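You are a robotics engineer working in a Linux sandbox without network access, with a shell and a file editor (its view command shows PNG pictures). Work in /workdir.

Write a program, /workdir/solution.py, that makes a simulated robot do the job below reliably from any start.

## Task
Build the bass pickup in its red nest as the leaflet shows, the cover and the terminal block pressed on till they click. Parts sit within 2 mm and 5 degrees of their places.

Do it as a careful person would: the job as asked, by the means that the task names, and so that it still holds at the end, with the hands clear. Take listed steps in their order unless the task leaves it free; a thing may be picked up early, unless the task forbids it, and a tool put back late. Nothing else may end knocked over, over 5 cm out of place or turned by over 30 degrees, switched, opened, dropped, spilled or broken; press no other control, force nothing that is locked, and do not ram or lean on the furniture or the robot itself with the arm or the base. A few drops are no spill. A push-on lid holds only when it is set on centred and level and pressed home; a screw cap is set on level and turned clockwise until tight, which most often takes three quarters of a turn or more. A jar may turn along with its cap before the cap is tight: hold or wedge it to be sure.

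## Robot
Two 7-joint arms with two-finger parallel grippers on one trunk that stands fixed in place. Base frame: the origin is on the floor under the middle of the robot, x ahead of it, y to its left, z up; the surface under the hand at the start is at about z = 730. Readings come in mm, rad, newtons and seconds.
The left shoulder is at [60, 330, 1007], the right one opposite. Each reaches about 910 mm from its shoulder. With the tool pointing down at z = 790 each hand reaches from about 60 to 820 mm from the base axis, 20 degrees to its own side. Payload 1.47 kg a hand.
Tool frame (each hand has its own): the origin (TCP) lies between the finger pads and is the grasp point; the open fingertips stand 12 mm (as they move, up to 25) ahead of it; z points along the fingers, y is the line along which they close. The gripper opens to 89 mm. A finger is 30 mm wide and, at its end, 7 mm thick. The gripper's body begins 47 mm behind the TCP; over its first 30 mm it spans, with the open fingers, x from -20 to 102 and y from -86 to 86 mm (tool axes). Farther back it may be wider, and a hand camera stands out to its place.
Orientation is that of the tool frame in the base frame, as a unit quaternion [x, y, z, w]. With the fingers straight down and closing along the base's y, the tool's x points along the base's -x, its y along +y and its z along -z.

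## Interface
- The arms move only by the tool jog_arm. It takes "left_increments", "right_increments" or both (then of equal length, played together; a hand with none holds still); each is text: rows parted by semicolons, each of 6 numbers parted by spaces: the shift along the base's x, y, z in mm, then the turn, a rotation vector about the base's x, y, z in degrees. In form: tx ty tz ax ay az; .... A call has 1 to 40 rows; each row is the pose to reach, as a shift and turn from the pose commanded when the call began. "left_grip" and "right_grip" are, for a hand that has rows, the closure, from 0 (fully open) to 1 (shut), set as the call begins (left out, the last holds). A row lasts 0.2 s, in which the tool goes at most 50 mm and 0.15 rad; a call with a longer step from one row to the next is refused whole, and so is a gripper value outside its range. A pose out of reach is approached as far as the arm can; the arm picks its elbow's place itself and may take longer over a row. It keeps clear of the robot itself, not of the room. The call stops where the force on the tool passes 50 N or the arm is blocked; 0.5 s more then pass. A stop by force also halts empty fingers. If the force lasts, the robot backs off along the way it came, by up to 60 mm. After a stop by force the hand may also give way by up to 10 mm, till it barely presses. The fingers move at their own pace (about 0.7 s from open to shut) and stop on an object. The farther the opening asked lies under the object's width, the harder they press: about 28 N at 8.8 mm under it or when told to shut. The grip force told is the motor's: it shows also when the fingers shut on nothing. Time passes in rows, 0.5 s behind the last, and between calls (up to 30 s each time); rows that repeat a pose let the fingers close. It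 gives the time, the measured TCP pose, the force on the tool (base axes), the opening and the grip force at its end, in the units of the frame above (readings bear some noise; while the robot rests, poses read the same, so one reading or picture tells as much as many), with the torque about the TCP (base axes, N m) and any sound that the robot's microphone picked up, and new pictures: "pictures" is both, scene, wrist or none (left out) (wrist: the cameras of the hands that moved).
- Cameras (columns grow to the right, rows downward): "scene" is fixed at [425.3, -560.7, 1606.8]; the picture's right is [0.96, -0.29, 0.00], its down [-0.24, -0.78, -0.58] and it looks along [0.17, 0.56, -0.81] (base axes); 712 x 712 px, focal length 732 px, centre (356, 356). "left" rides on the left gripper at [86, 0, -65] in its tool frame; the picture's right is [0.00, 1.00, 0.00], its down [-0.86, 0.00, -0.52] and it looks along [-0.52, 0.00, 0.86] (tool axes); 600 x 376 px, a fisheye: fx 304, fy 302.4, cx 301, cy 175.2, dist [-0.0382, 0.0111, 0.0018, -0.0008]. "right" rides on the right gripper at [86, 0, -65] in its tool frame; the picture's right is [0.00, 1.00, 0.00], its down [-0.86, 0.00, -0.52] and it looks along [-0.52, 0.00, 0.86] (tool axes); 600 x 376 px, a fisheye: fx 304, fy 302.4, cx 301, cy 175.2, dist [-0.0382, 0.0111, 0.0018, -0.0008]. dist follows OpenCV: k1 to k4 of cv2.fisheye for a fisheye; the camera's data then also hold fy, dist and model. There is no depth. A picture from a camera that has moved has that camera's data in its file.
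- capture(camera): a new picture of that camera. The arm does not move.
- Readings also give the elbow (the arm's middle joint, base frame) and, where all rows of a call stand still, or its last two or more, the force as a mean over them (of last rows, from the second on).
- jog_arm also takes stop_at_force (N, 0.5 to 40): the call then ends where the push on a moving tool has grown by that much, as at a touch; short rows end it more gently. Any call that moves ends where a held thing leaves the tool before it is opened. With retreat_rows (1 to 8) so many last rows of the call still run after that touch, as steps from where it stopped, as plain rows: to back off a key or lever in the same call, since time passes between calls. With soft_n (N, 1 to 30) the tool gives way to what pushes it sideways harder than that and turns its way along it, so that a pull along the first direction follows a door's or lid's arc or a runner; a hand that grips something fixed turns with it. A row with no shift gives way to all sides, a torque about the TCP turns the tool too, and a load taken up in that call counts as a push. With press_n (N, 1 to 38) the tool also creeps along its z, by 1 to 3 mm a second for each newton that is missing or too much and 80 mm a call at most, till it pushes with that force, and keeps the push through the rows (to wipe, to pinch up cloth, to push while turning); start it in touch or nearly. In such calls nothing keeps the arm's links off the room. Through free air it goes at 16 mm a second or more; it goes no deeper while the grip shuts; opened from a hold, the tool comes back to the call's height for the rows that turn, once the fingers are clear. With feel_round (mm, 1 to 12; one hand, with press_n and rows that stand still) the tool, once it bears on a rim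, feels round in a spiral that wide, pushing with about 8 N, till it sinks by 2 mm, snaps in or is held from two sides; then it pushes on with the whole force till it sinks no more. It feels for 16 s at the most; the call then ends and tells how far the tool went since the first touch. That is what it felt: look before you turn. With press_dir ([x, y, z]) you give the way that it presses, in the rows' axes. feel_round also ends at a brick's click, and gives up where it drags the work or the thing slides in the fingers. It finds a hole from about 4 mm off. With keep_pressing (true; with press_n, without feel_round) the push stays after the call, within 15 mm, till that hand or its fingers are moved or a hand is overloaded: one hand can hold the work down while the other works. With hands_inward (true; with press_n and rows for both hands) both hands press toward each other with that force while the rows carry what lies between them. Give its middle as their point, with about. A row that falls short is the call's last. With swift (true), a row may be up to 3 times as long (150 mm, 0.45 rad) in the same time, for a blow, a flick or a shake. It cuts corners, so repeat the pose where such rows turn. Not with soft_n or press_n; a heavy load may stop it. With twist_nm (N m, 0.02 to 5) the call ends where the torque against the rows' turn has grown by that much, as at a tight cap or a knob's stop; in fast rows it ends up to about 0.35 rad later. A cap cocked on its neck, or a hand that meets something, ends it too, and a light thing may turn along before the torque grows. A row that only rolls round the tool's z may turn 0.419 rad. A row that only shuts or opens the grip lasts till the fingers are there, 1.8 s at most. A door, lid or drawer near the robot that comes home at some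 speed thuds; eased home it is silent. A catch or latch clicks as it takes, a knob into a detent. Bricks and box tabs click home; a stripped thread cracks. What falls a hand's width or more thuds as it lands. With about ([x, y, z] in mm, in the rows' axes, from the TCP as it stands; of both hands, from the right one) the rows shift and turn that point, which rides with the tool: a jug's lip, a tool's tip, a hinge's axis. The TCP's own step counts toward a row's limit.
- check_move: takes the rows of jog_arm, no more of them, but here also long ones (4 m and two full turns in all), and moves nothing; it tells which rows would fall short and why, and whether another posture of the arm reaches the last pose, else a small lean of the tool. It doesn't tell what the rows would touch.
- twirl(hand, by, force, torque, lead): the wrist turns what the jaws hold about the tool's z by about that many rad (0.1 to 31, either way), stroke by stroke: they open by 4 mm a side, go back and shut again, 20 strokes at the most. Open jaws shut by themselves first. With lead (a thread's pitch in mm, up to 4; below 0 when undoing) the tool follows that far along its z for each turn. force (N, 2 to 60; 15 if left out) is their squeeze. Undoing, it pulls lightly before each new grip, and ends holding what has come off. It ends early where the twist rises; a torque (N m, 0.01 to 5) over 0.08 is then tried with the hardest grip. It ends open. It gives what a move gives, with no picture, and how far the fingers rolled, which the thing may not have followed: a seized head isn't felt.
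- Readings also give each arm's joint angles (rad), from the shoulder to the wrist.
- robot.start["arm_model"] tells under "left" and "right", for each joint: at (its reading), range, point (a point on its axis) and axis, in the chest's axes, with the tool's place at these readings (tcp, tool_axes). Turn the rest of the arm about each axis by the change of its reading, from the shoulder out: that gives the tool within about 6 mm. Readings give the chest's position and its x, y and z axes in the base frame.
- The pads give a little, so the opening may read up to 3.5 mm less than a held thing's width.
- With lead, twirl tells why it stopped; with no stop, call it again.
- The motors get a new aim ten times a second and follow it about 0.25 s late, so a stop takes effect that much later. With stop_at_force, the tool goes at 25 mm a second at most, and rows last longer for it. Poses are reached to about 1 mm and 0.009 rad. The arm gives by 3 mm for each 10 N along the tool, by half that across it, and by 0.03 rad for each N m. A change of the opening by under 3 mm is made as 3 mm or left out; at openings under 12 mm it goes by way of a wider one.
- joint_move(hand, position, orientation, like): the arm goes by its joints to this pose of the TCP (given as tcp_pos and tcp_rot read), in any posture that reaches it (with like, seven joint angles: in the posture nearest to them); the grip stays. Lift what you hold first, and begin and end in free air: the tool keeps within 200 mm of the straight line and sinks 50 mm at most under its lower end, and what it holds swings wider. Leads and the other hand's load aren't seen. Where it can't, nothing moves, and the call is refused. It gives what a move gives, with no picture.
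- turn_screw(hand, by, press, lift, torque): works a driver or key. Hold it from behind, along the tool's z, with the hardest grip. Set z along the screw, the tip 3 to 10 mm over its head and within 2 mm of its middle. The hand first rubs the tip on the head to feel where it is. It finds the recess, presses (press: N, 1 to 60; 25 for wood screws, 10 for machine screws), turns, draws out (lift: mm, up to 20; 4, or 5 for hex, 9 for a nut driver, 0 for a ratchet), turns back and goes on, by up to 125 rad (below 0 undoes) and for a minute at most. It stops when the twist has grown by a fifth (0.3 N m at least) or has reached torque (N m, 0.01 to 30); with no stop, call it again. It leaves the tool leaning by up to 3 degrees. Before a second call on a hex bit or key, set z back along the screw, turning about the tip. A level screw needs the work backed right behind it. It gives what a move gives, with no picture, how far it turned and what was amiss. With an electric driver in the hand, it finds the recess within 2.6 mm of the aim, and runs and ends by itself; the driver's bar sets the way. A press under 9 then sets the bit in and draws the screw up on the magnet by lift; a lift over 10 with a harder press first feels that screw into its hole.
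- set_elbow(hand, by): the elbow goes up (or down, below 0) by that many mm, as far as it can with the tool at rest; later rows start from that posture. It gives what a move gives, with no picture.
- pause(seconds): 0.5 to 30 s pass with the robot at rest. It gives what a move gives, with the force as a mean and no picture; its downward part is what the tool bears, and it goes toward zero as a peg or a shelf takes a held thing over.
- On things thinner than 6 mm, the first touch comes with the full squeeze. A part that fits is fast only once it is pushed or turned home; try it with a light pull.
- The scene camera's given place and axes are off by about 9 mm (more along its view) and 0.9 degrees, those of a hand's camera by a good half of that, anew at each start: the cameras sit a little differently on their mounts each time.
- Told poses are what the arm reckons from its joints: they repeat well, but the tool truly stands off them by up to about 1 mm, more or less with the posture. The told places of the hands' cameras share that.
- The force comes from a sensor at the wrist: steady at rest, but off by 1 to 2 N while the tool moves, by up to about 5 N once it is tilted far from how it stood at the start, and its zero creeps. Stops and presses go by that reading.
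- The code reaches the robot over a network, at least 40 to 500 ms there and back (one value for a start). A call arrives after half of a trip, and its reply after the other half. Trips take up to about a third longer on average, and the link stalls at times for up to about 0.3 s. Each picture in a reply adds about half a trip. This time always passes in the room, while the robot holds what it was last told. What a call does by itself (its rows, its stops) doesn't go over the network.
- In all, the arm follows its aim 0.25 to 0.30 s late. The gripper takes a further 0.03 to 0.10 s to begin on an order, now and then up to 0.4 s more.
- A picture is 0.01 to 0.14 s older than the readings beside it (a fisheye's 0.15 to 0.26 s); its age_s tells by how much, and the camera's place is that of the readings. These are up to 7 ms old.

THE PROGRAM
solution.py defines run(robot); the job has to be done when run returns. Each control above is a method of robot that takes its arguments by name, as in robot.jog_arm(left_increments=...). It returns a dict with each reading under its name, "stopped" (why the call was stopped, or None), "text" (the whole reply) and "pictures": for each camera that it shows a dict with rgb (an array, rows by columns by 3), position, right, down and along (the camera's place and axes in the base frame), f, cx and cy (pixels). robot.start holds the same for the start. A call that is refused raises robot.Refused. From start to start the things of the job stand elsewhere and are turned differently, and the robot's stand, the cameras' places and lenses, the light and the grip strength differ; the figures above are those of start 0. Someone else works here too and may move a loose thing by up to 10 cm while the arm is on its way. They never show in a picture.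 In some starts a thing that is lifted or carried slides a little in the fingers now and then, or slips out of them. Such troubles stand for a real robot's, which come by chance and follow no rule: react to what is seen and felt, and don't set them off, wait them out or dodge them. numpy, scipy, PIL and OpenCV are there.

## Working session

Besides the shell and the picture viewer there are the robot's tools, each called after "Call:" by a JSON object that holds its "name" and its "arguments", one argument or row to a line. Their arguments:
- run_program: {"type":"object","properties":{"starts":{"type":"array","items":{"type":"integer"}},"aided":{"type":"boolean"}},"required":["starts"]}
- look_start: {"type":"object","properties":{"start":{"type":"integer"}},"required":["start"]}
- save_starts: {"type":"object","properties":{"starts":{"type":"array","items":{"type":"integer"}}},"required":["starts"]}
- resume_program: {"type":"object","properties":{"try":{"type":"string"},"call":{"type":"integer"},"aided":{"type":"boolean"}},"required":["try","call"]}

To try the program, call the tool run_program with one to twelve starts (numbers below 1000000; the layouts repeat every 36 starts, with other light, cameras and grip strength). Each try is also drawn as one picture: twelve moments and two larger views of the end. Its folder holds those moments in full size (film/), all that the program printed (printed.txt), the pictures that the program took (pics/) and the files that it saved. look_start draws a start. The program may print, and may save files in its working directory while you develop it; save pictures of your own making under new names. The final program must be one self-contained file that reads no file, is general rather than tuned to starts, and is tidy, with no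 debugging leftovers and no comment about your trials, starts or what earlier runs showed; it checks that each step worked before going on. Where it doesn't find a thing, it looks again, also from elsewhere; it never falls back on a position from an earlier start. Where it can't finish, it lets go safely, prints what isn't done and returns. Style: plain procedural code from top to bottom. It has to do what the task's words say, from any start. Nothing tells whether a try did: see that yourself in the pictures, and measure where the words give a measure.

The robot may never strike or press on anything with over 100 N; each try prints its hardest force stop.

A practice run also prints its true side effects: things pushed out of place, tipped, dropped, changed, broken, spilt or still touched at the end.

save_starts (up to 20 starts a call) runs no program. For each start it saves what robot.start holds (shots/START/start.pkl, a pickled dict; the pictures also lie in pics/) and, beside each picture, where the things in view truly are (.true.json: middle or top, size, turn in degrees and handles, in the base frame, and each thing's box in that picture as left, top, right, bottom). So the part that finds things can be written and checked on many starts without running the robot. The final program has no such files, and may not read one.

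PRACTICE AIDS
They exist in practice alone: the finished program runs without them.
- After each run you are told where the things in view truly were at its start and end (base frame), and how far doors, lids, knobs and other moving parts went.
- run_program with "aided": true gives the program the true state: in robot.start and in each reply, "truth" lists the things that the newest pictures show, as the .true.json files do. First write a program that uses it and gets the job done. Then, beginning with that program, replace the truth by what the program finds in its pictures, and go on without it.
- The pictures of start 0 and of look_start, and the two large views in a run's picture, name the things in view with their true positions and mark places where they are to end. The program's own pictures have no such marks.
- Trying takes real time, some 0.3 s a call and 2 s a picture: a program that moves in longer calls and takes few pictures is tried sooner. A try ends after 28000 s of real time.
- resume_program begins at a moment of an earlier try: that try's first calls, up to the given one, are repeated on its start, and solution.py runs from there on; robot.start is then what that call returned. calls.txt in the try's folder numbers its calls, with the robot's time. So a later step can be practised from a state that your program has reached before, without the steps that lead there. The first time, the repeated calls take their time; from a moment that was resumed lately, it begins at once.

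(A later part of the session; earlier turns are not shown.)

Call:
{"name": "run_program", "arguments": {
  "starts": [5008,5011,5014,5017,5020,5023,5026,5029,5032,5035,5038,5041]
}}

```text
start 5008: the program ran to its end; ended at 741 s after 316 calls; force stops 0; side effects: none; picture: runs/047_start5008/film.png
truly, at the start (base frame, mm): pickup baseplate middle [513.0, -3.0, 748.0], turned 64.0 degrees; bar magnet middle [677.0, 65.0, 751.0], turned -90.0 degrees; maple spacer middle [667.0, 165.0, 751.0], turned -90.0 degrees; maple spacer middle [707.0, 165.0, 751.0], turned -90.0 degrees; black coil bobbin middle [662.0, 259.0, 746.0], turned 19.0 degrees; cream coil bobbin middle [817.0, 154.0, 746.0], turned -170.0 degrees; pole piece middle [726.0, -395.0, 751.0], turned -76.0 degrees; pole piece middle [529.0, -170.0, 751.0], turned 19.0 degrees; pole piece middle [490.0, -330.0, 741.0], turned -71.0 degrees; pole piece middle [756.0, -283.0, 751.0], turned -116.0 degrees; pole piece middle [626.0, -102.0, 751.0], turned -164.0 degrees; pole piece middle [684.0, -262.0, 751.0], turned -118.0 degrees; pole piece middle [629.0, -343.0, 751.0], turned 165.0 degrees; pole piece middle [807.0, -201.0, 751.0], turned 167.0 degrees; pickup cover middle [547.0, -423.0, 750.0], turned -16.0 degrees; terminal block middle [716.0, -425.0, 746.0], turned -23.0 degrees
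truly, at the end (base frame, mm): pickup baseplate middle [703.0, -126.0, 772.0], turned -90.0 degrees; bar magnet middle [703.0, -116.0, 768.0], turned -90.0 degrees; maple spacer middle [683.0, -116.0, 768.0], turned -90.0 degrees; black coil bobbin middle [692.0, -116.0, 778.0], turned 90.0 degrees; cream coil bobbin middle [714.0, -116.0, 778.0], turned 90.0 degrees; pole piece middle [691.0, -107.0, 778.0], turned 149.0 degrees; pole piece middle [691.0, -126.0, 779.0], turned 172.0 degrees; pole piece middle [692.0, -145.0, 779.0], turned -75.0 degrees; pole piece middle [691.0, -88.0, 778.0], turned 156.0 degrees; pole piece middle [714.0, -145.0, 778.0], turned -165.0 degrees; pole piece middle [714.0, -126.0, 778.0], turned -86.0 degrees; pole piece middle [714.0, -107.0, 778.0], turned -73.0 degrees; pole piece middle [714.0, -88.0, 778.0], turned 103.0 degrees; pickup cover middle [703.0, -116.0, 777.0], turned 90.0 degrees; terminal block middle [703.0, -180.0, 775.0], turned 90.0 degrees
The pickup is built.

start 5011: the program ran to its end; ended at 799 s after 318 calls; force stops 0; side effects: none; picture: runs/047_start5011/film.png
truly, at the start (base frame, mm): pickup baseplate middle [439.0, 167.0, 746.0], turned 6.0 degrees; bar magnet middle [628.0, 265.0, 751.0], turned -90.0 degrees; maple spacer middle [618.0, 365.0, 751.0], turned -90.0 degrees; maple spacer middle [658.0, 365.0, 751.0], turned -90.0 degrees; black coil bobbin middle [714.0, 253.0, 746.0], turned 98.0 degrees; cream coil bobbin middle [767.0, 18.0, 746.0], turned 106.0 degrees; pole piece middle [741.0, -141.0, 751.0], turned -138.0 degrees; pole piece middle [491.0, -69.0, 751.0], turned 105.0 degrees; pole piece middle [715.0, -186.0, 751.0], turned -70.0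 degrees; pole piece middle [568.0, 3.0, 751.0], turned 131.0 degrees; pole piece middle [461.0, -97.0, 735.0], turned 90.0 degrees; pole piece middle [593.0, -179.0, 751.0], turned -171.0 degrees; pole piece middle [527.0, -33.0, 751.0], turned -145.0 degrees; pole piece middle [546.0, -216.0, 751.0], turned -142.0 degrees; pickup cover middle [560.0, -109.0, 750.0], turned -93.0 degrees; terminal block middle [436.0, -16.0, 736.0], turned 65.0 degrees
truly, at the end (base frame, mm): pickup baseplate middle [652.0, 73.0, 772.0], turned -90.0 degrees; black coil bobbin middle [641.0, 83.0, 778.0], turned 90.0 degrees; cream coil bobbin middle [664.0, 83.0, 778.0], turned 89.0 degrees; pole piece middle [641.0, 111.0, 778.0], turned 162.0 degrees; pole piece middle [641.0, 73.0, 778.0], turned 60.0 degrees; pole piece middle [641.0, 92.0, 778.0], turned -15.0 degrees; pole piece middle [664.0, 111.0, 778.0], turned 52.0 degrees; pole piece middle [641.0, 55.0, 779.0], turned -160.0 degrees; pole piece middle [664.0, 54.0, 778.0], turned 171.0 degrees; pole piece middle [664.0, 92.0, 778.0], turned -50.0 degrees; pole piece middle [664.0, 73.0, 778.0], turned 106.0 degrees; pickup cover middle [652.0, 83.0, 777.0], turned -92.0 degrees; terminal block middle [652.0, 19.0, 775.0], turned 90.0 degrees
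The pickup is built.

start 5014: the program ran to its end; ended at 816 s after 351 calls; force stops 0; side effects: none; picture: runs/047_start5014/film.png
truly, at the start (base frame, mm): pickup baseplate middle [510.0, 1.0, 750.0], turned -97.0 degrees; bar magnet middle [627.0, 165.0, 751.0], turned -90.0 degrees; maple spacer middle [617.0, 265.0, 751.0], turned -90.0 degrees; maple spacer middle [657.0, 265.0, 751.0], turned -90.0 degrees; black coil bobbin middle [764.0, 98.0, 746.0], turned -97.0 degrees; cream coil bobbin middle [779.0, 258.0, 746.0], turned -120.0 degrees; pole piece middle [719.0, -171.0, 751.0], turned -121.0 degrees; pole piece middle [666.0, -410.0, 751.0], turned -109.0 degrees; pole piece middle [726.0, 20.0, 751.0], turned -145.0 degrees; pole piece middle [743.0, -283.0, 751.0], turned 142.0 degrees; pole piece middle [583.0, 114.0, 751.0], turned -102.0 degrees; pole piece middle [660.0, -383.0, 751.0], turned 31.0 degrees; pole piece middle [623.0, -361.0, 751.0], turned -70.0 degrees; pole piece middle [562.0, -377.0, 751.0], turned 88.0 degrees; pickup cover middle [494.0, -217.0, 750.0], turned 16.0 degrees; terminal block middle [665.0, -190.0, 746.0], turned -178.0 degrees
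truly, at the end (base frame, mm): pickup baseplate middle [652.0, -27.0, 772.0], turned -90.0 degrees; bar magnet middle [653.0, -17.0, 768.0], turned -90.0 degrees; maple spacer middle [632.0, -17.0, 768.0], turned 90.0 degrees; black coil bobbin middle [641.0, -17.0, 778.0], turned -90.0 degrees; cream coil bobbin middle [664.0, -17.0, 778.0], turned 90.0 degrees; pole piece middle [664.0, -7.0, 778.0], turned -167.0 degrees; pole piece middle [664.0, -26.0, 778.0], turned -141.0 degrees; pole piece middle [664.0, -45.0, 778.0], turned -164.0 degrees; pole piece middle [664.0, 12.0, 778.0], turned -174.0 degrees; pickup cover middle [652.0, -17.0, 777.0], turned 90.0 degrees; terminal block middle [652.0, -81.0, 775.0], turned -90.0 degrees
The pickup is built.

start 5017: the program ran to its end; ended at 852 s after 337 calls; force stops 0; side effects: none; picture: runs/047_start5017/film.png
truly, at the start (base frame, mm): pickup baseplate middle [617.0, 194.0, 750.0], turned -89.0 degrees; bar magnet middle [677.0, 65.0, 751.0], turned -90.0 degrees; maple spacer middle [667.0, 165.0, 751.0], turned -90.0 degrees; maple spacer middle [707.0, 165.0, 751.0], turned -90.0 degrees; black coil bobbin middle [811.0, 209.0, 746.0], turned 142.0 degrees; cream coil bobbin middle [823.0, 110.0, 746.0], turned -90.0 degrees; pole piece middle [546.0, -269.0, 751.0], turned -108.0 degrees; pole piece middle [771.0, -390.0, 751.0], turned -14.0 degrees; pole piece middle [705.0, -270.0, 751.0], turned -92.0 degrees; pole piece middle [635.0, -198.0, 751.0], turned 111.0 degrees; pole piece middle [620.0, -25.0, 751.0], turned 30.0 degrees; pole piece middle [703.0, -355.0, 751.0], turned -34.0 degrees; pole piece middle [650.0, -277.0, 751.0], turned 23.0 degrees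; pole piece middle [778.0, -295.0, 751.0], turned -140.0 degrees; pickup cover middle [525.0, -98.0, 749.0], turned -153.0 degrees; terminal block middle [781.0, -462.0, 746.0], turned 76.0 degrees
truly, at the end (base frame, mm): pickup baseplate middle [703.0, -127.0, 772.0], turned -90.0 degrees; pole piece middle [691.0, -126.0, 779.0], turned -126.0 degrees; pole piece middle [691.0, -107.0, 778.0], turned 77.0 degrees; pole piece middle [714.0, -126.0, 778.0], turned -66.0 degrees; pole piece middle [714.0, -107.0, 778.0], turned -105.0 degrees; pole piece middle [714.0, -145.0, 778.0], turned -150.0 degrees; pole piece middle [691.0, -146.0, 779.0], turned -9.0 degrees; pole piece middle [714.0, -88.0, 778.0], turned -136.0 degrees; pole piece middle [692.0, -89.0, 778.0], turned -116.0 degrees; pickup cover middle [703.0, -117.0, 777.0], turned -90.0 degrees; terminal block middle [703.0, -181.0, 775.0], turned -89.0 degrees
The pickup is built.

start 5020: the program ran to its end; ended at 869 s after 299 calls; force stops 0; side effects: none; picture: runs/047_start5020/film.png
truly, at the start (base frame, mm): pickup baseplate middle [514.0, -89.0, 748.0], turned 46.0 degrees; bar magnet middle [678.0, 65.0, 751.0], turned -90.0 degrees; maple spacer middle [668.0, 165.0, 751.0], turned -90.0 degrees; maple spacer middle [708.0, 165.0, 751.0], turned -90.0 degrees; black coil bobbin middle [576.0, 75.0, 746.0], turned -146.0 degrees; cream coil bobbin middle [824.0, 110.0, 746.0], turned -90.0 degrees; pole piece middle [603.0, -170.0, 751.0], turned 32.0 degrees; pole piece middle [503.0, -350.0, 741.0], turned 24.0 degrees; pole piece middle [684.0, -467.0, 751.0], turned -26.0 degrees; pole piece middle [537.0, -357.0, 751.0], turned 44.0 degrees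; pole piece middle [638.0, -341.0, 751.0], turned 174.0 degrees; pole piece middle [770.0, -241.0, 751.0], turned -157.0 degrees; pole piece middle [715.0, -428.0, 751.0], turned 41.0 degrees; pole piece middle [623.0, -124.0, 751.0], turned -2.0 degrees; pickup cover middle [505.0, -234.0, 747.0], turned 41.0 degrees; terminal block middle [596.0, -353.0, 746.0], turned 46.0 degrees
truly, at the end (base frame, mm): pickup baseplate middle [702.0, -127.0, 772.0], turned -90.0 degrees; maple spacer middle [682.0, -116.0, 768.0], turned -90.0 degrees; black coil bobbin middle [691.0, -116.0, 778.0], turned -90.0 degrees; cream coil bobbin middle [714.0, -116.0, 778.0], turned 90.0 degrees; pole piece middle [714.0, -88.0, 778.0], turned -45.0 degrees; pole piece middle [691.0, -126.0, 779.0], turned -177.0 degrees; pole piece middle [691.0, -88.0, 778.0], turned -22.0 degrees; pole piece middle [691.0, -144.0, 779.0], turned 43.0 degrees; pole piece middle [714.0, -126.0, 778.0], turned -162.0 degrees; pole piece middle [714.0, -145.0, 778.0], turned 76.0 degrees; pole piece middle [691.0, -107.0, 778.0], turned -148.0 degrees; pole piece middle [714.0, -107.0, 778.0], turned 57.0 degrees; pickup cover middle [505.0, -234.0, 747.0], turned 41.0 degrees; terminal block middle [596.0, -353.0, 746.0], turned 46.0 degrees
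Not done: pole 8, cover, block

start 5023: the program ran to its end; ended at 709 s after 267 calls; force stops 0; side effects: none; picture: runs/047_start5023/film.png
truly, at the start (base frame, mm): pickup baseplate middle [510.0, 176.0, 750.0], turned 1.0 degrees; bar magnet middle [627.0, 265.0, 751.0], turned -90.0 degrees; maple spacer middle [617.0, 365.0, 751.0], turned -90.0 degrees; maple spacer middle [657.0, 365.0, 751.0], turned -90.0 degrees; black coil bobbin middle [670.0, 202.0, 746.0], turned 170.0 degrees; cream coil bobbin middle [790.0, 380.0, 746.0], turned -56.0 degrees; pole piece middle [671.0, -278.0, 751.0], turned -93.0 degrees; pole piece middle [736.0, -228.0, 751.0], turned 92.0 degrees; pole piece middle [615.0, -35.0, 751.0], turned 54.0 degrees; pole piece middle [758.0, -166.0, 751.0], turned 29.0 degrees; pole piece middle [724.0, -136.0, 751.0], turned 96.0 degrees; pole piece middle [543.0, 90.0, 751.0], turned -117.0 degrees; pole piece middle [509.0, 17.0, 751.0], turned 94.0 degrees; pole piece middle [462.0, -23.0, 741.0], turned -178.0 degrees; pickup cover middle [563.0, -226.0, 750.0], turned 100.0 degrees; terminal block middle [503.0, -52.0, 746.0], turned -38.0 degrees
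truly, at the end (base frame, mm): pickup baseplate middle [653.0, 73.0, 772.0], turned -90.0 degrees; black coil bobbin middle [642.0, 84.0, 778.0], turned 90.0 degrees; cream coil bobbin middle [664.0, 83.0, 778.0], turned -90.0 degrees; pole piece middle [664.0, 93.0, 778.0], turned 175.0 degrees; pole piece middle [642.0, 93.0, 778.0], turned 139.0 degrees; pole piece middle [664.0, 112.0, 778.0], turned -16.0 degrees; pole piece middle [641.0, 112.0, 778.0], turned 1.0 degrees; pole piece middle [664.0, 55.0, 778.0], turned 138.0 degrees; pole piece middle [664.0, 74.0, 778.0], turned -42.0 degrees; pole piece middle [641.0, 74.0, 779.0], turned 47.0 degrees; pole piece middle [641.0, 55.0, 779.0], turned -176.0 degrees; pickup cover middle [653.0, 83.0, 777.0], turned 90.0 degrees; terminal block middle [653.0, 19.0, 775.0], turned 89.0 degrees
The pickup is built.

start 5026: the program ran to its end; ended at 748 s after 288 calls; force stops 0; side effects: none; picture: runs/047_start5026/film.png
truly, at the start (base frame, mm): pickup baseplate middle [453.0, -27.0, 747.0], turned -107.0 degrees; bar magnet middle [627.0, 165.0, 751.0], turned -90.0 degrees; maple spacer middle [617.0, 265.0, 751.0], turned -90.0 degrees; maple spacer middle [657.0, 265.0, 751.0], turned -90.0 degrees; black coil bobbin middle [720.0, 90.0, 746.0], turned 176.0 degrees; cream coil bobbin middle [802.0, 310.0, 746.0], turned 21.0 degrees; pole piece middle [515.0, -334.0, 751.0], turned -22.0 degrees; pole piece middle [566.0, -38.0, 751.0], turned -26.0 degrees; pole piece middle [744.0, -219.0, 751.0], turned -15.0 degrees; pole piece middle [464.0, -275.0, 741.0], turned -96.0 degrees; pole piece middle [562.0, 53.0, 751.0], turned -76.0 degrees; pole piece middle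 [534.0, -5.0, 751.0], turned -44.0 degrees; pole piece middle [527.0, -135.0, 751.0], turned -123.0 degrees; pole piece middle [561.0, -286.0, 751.0], turned -23.0 degrees; pickup cover middle [537.0, -211.0, 750.0], turned 14.0 degrees; terminal block middle [582.0, 7.0, 746.0], turned 132.0 degrees
truly, at the end (base frame, mm): pickup baseplate middle [653.0, -27.0, 772.0], turned -90.0 degrees; black coil bobbin middle [641.0, -16.0, 778.0], turned 90.0 degrees; cream coil bobbin middle [664.0, -17.0, 778.0], turned -90.0 degrees; pole piece middle [664.0, -7.0, 778.0], turned 66.0 degrees; pole piece middle [664.0, -45.0, 778.0], turned -106.0 degrees; pole piece middle [641.0, -26.0, 779.0], turned -45.0 degrees; pole piece middle [641.0, -7.0, 778.0], turned -135.0 degrees; pickup cover middle [653.0, -17.0, 777.0], turned 90.0 degrees; terminal block middle [652.0, -81.0, 775.0], turned -89.0 degrees
The pickup is built.

start 5029: the program ran to its end; ended at 703 s after 278 calls; force stops 0; side effects: none; picture: runs/047_start5029/film.png
truly, at the start (base frame, mm): pickup baseplate middle [480.0, 120.0, 750.0], turned -81.0 degrees; bar magnet middle [627.0, 165.0, 751.0], turned -90.0 degrees; maple spacer middle [617.0, 265.0, 751.0], turned -90.0 degrees; maple spacer middle [657.0, 265.0, 751.0], turned -90.0 degrees; black coil bobbin middle [585.0, 347.0, 746.0], turned -97.0 degrees; cream coil bobbin middle [824.0, 234.0, 746.0], turned -161.0 degrees; pole piece middle [656.0, 93.0, 751.0], turned 71.0 degrees; pole piece middle [729.0, 81.0, 751.0], turned -177.0 degrees; pole piece middle [672.0, -266.0, 751.0], turned -63.0 degrees; pole piece middle [493.0, -326.0, 751.0], turned 142.0 degrees; pole piece middle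 [528.0, -99.0, 751.0], turned -132.0 degrees; pole piece middle [493.0, -82.0, 751.0], turned -39.0 degrees; pole piece middle [735.0, -251.0, 751.0], turned 162.0 degrees; pole piece middle [716.0, -165.0, 751.0], turned 119.0 degrees; pickup cover middle [515.0, -202.0, 750.0], turned -84.0 degrees; terminal block middle [618.0, -333.0, 746.0], turned 174.0 degrees
truly, at the end (base frame, mm): pickup baseplate middle [653.0, -27.0, 772.0], turned -90.0 degrees; black coil bobbin middle [641.0, -17.0, 778.0], turned -90.0 degrees; cream coil bobbin middle [664.0, -17.0, 778.0], turned 90.0 degrees; pole piece middle [664.0, -45.0, 778.0], turned 74.0 degrees; pole piece middle [665.0, -27.0, 778.0], turned 166.0 degrees; pole piece middle [641.0, -46.0, 779.0], turned -36.0 degrees; pole piece middle [641.0, -26.0, 778.0], turned 136.0 degrees; pole piece middle [664.0, 11.0, 778.0], turned 156.0 degrees; pole piece middle [641.0, -8.0, 778.0], turned 18.0 degrees; pole piece middle [641.0, 11.0, 778.0], turned 77.0 degrees; pole piece middle [664.0, -8.0, 778.0], turned 58.0 degrees; pickup cover middle [653.0, -17.0, 777.0], turned -90.0 degrees; terminal block middle [653.0, -81.0, 775.0], turned -89.0 degrees
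The pickup is built.

start 5032: the program ran to its end; ended at 733 s after 330 calls; force stops 0; side effects: none; picture: runs/047_start5032/film.png
truly, at the start (base frame, mm): pickup baseplate middle [492.0, 119.0, 750.0], turned -71.0 degrees; bar magnet middle [627.0, 165.0, 751.0], turned -90.0 degrees; maple spacer middle [617.0, 265.0, 751.0], turned -90.0 degrees; maple spacer middle [657.0, 265.0, 751.0], turned -90.0 degrees; black coil bobbin middle [735.0, 118.0, 746.0], turned 11.0 degrees; cream coil bobbin middle [861.0, 261.0, 746.0], turned 117.0 degrees; pole piece middle [535.0, -336.0, 751.0], turned -174.0 degrees; pole piece middle [505.0, -137.0, 751.0], turned -40.0 degrees; pole piece middle [605.0, -190.0, 751.0], turned 52.0 degrees; pole piece middle [714.0, -367.0, 751.0], turned 177.0 degrees; pole piece middle [514.0, -52.0, 751.0], turned 31.0 degrees; pole piece middle [726.0, -319.0, 751.0], turned 141.0 degrees; pole piece middle [577.0, -185.0, 751.0], turned 176.0 degrees; pole piece middle [462.0, -186.0, 735.0], turned -89.0 degrees; pickup cover middle [455.0, -276.0, 746.0], turned -112.0 degrees; terminal block middle [684.0, -422.0, 746.0], turned 134.0 degrees
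truly, at the end (base frame, mm): pickup baseplate middle [653.0, -26.0, 772.0], turned -90.0 degrees; black coil bobbin middle [642.0, -16.0, 778.0], turned 90.0 degrees; cream coil bobbin middle [665.0, -16.0, 778.0], turned 90.0 degrees; pole piece middle [641.0, -26.0, 779.0], turned 116.0 degrees; pole piece middle [665.0, -26.0, 778.0], turned 43.0 degrees; pole piece middle [665.0, -45.0, 778.0], turned 4.0 degrees; pole piece middle [665.0, 12.0, 778.0], turned -69.0 degrees; pole piece middle [642.0, -44.0, 779.0], turned 44.0 degrees; pickup cover middle [653.0, -16.0, 777.0], turned -90.0 degrees
The pickup is built.

start 5035: the program ran to its end; ended at 995 s after 396 calls; force stops 0; side effects: none; picture: runs/047_start5035/film.png
truly, at the start (base frame, mm): pickup baseplate middle [460.0, 103.0, 748.0], turned -117.0 degrees; bar magnet middle [627.0, 115.0, 751.0], turned -90.0 degrees; maple spacer middle [617.0, 215.0, 751.0], turned -90.0 degrees; maple spacer middle [657.0, 215.0, 751.0], turned -90.0 degrees; black coil bobbin middle [731.0, 283.0, 746.0], turned -28.0 degrees; cream coil bobbin middle [862.0, 205.0, 746.0], turned -150.0 degrees; pole piece middle [571.0, -53.0, 751.0], turned 131.0 degrees; pole piece middle [755.0, 25.0, 751.0], turned 161.0 degrees; pole piece middle [467.0, -48.0, 741.0], turned -157.0 degrees; pole piece middle [599.0, -325.0, 751.0], turned -170.0 degrees; pole piece middle [566.0, -286.0, 751.0], turned 28.0 degrees; pole piece middle [579.0, -77.0, 751.0], turned -15.0 degrees; pole piece middle [558.0, -388.0, 751.0], turned -125.0 degrees; pole piece middle [723.0, -438.0, 751.0], turned 78.0 degrees; pickup cover middle [452.0, -134.0, 746.0], turned 134.0 degrees; terminal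 block middle [764.0, -53.0, 746.0], turned 10.0 degrees
truly, at the end (base frame, mm): pickup baseplate middle [653.0, -76.0, 772.0], turned -90.0 degrees; pole piece middle [641.0, -95.0, 779.0], turned -105.0 degrees; pole piece middle [641.0, -38.0, 778.0], turned -174.0 degrees; pole piece middle [641.0, -76.0, 779.0], turned 0.0 degrees; pole piece middle [664.0, -95.0, 778.0], turned -168.0 degrees; pole piece middle [664.0, -38.0, 778.0], turned -35.0 degrees; pole piece middle [664.0, -57.0, 778.0], turned 14.0 degrees; pole piece middle [664.0, -76.0, 778.0], turned -73.0 degrees; pole piece middle [641.0, -57.0, 778.0], turned 65.0 degrees; pickup cover middle [653.0, -66.0, 777.0], turned 90.0 degrees; terminal block middle [653.0, -130.0, 775.0], turned -90.0 degrees
The pickup is built.

start 5038: the program ran to its end; ended at 698 s after 290 calls; force stops 0; side effects: none; picture: runs/047_start5038/film.png
truly, at the start (base frame, mm): pickup baseplate middle [601.0, 332.0, 755.0], turned 67.0 degrees; bar magnet middle [677.0, 215.0, 751.0], turned -90.0 degrees; maple spacer middle [667.0, 315.0, 751.0], turned -90.0 degrees; maple spacer middle [707.0, 315.0, 751.0], turned -90.0 degrees; black coil bobbin middle [515.0, 121.0, 744.0], turned -29.0 degrees; cream coil bobbin middle [878.0, 279.0, 746.0], turned -153.0 degrees; pole piece middle [779.0, 107.0, 751.0], turned -153.0 degrees; pole piece middle [493.0, -119.0, 741.0], turned 105.0 degrees; pole piece middle [779.0, -95.0, 751.0], turned -39.0 degrees; pole piece middle [653.0, -330.0, 751.0], turned -142.0 degrees; pole piece middle [748.0, 132.0, 751.0], turned -69.0 degrees; pole piece middle [662.0, -232.0, 751.0], turned 150.0 degrees; pole piece middle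 [606.0, -188.0, 751.0], turned 175.0 degrees; pole piece middle [781.0, -291.0, 751.0], turned -45.0 degrees; pickup cover middle [568.0, -90.0, 750.0], turned -160.0 degrees; terminal block middle [608.0, -238.0, 746.0], turned -132.0 degrees
truly, at the end (base frame, mm): pickup baseplate middle [703.0, 23.0, 772.0], turned -90.0 degrees; black coil bobbin middle [692.0, 33.0, 778.0], turned -90.0 degrees; cream coil bobbin middle [714.0, 34.0, 778.0], turned 90.0 degrees; pole piece middle [714.0, 24.0, 778.0], turned -91.0 degrees; pole piece middle [692.0, 5.0, 779.0], turned 135.0 degrees; pole piece middle [692.0, 62.0, 778.0], turned -61.0 degrees; pole piece middle [714.0, 43.0, 778.0], turned 104.0 degrees; pole piece middle [714.0, 5.0, 778.0], turned -80.0 degrees; pole piece middle [692.0, 43.0, 778.0], turned -150.0 degrees; pole piece middle [714.0, 62.0, 778.0], turned 163.0 degrees; pole piece middle [692.0, 24.0, 778.0], turned -30.0 degrees; pickup cover middle [703.0, 33.0, 777.0], turned 90.0 degrees; terminal block middle [703.0, -31.0, 775.0], turned -91.0 degrees
The pickup is built.

start 5041: the program ran to its end; ended at 697 s after 281 calls; force stops 0; side effects: none; picture: runs/047_start5041/film.png
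truly, at the start (base frame, mm): pickup baseplate middle [457.0, 234.0, 748.0], turned 57.0 degrees; bar magnet middle [627.0, 265.0, 751.0], turned -90.0 degrees; maple spacer middle [617.0, 365.0, 751.0], turned -90.0 degrees; maple spacer middle [657.0, 365.0, 751.0], turned -90.0 degrees; black coil bobbin middle [703.0, 445.0, 746.0], turned -94.0 degrees; cream coil bobbin middle [805.0, 379.0, 746.0], turned -179.0 degrees; pole piece middle [631.0, -40.0, 751.0], turned 41.0 degrees; pole piece middle [721.0, -12.0, 751.0], turned -112.0 degrees; pole piece middle [509.0, 0.0, 751.0], turned -156.0 degrees; pole piece middle [548.0, 84.0, 751.0], turned -47.0 degrees; pole piece middle [662.0, -47.0, 751.0], turned 150.0 degrees; pole piece middle [588.0, -154.0, 751.0], turned 8.0 degrees; pole piece middle [667.0, -288.0, 751.0], turned 141.0 degrees; pole piece middle [749.0, -246.0, 751.0], turned 132.0 degrees; pickup cover middle [528.0, -229.0, 750.0], turned 65.0 degrees; terminal block middle [715.0, -111.0, 746.0], turned 177.0 degrees
truly, at the end (base frame, mm): pickup baseplate middle [653.0, 73.0, 772.0], turned -90.0 degrees; black coil bobbin middle [641.0, 83.0, 778.0], turned -90.0 degrees; cream coil bobbin middle [665.0, 83.0, 778.0], turned 90.0 degrees; pole piece middle [664.0, 73.0, 778.0], turned -168.0 degrees; pole piece middle [642.0, 73.0, 778.0], turned -31.0 degrees; pole piece middle [641.0, 111.0, 778.0], turned 136.0 degrees; pole piece middle [641.0, 55.0, 779.0], turned -63.0 degrees; pole piece middle [664.0, 54.0, 778.0], turned 45.0 degrees; pole piece middle [641.0, 92.0, 778.0], turned -19.0 degrees; pole piece middle [664.0, 92.0, 778.0], turned 180.0 degrees; pole piece middle [664.0, 111.0, 778.0], turned 69.0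 degrees; pickup cover middle [653.0, 83.0, 777.0], turned 90.0 degrees; terminal block middle [652.0, 19.0, 775.0], turned -89.0 degrees
The pickup is built.
```

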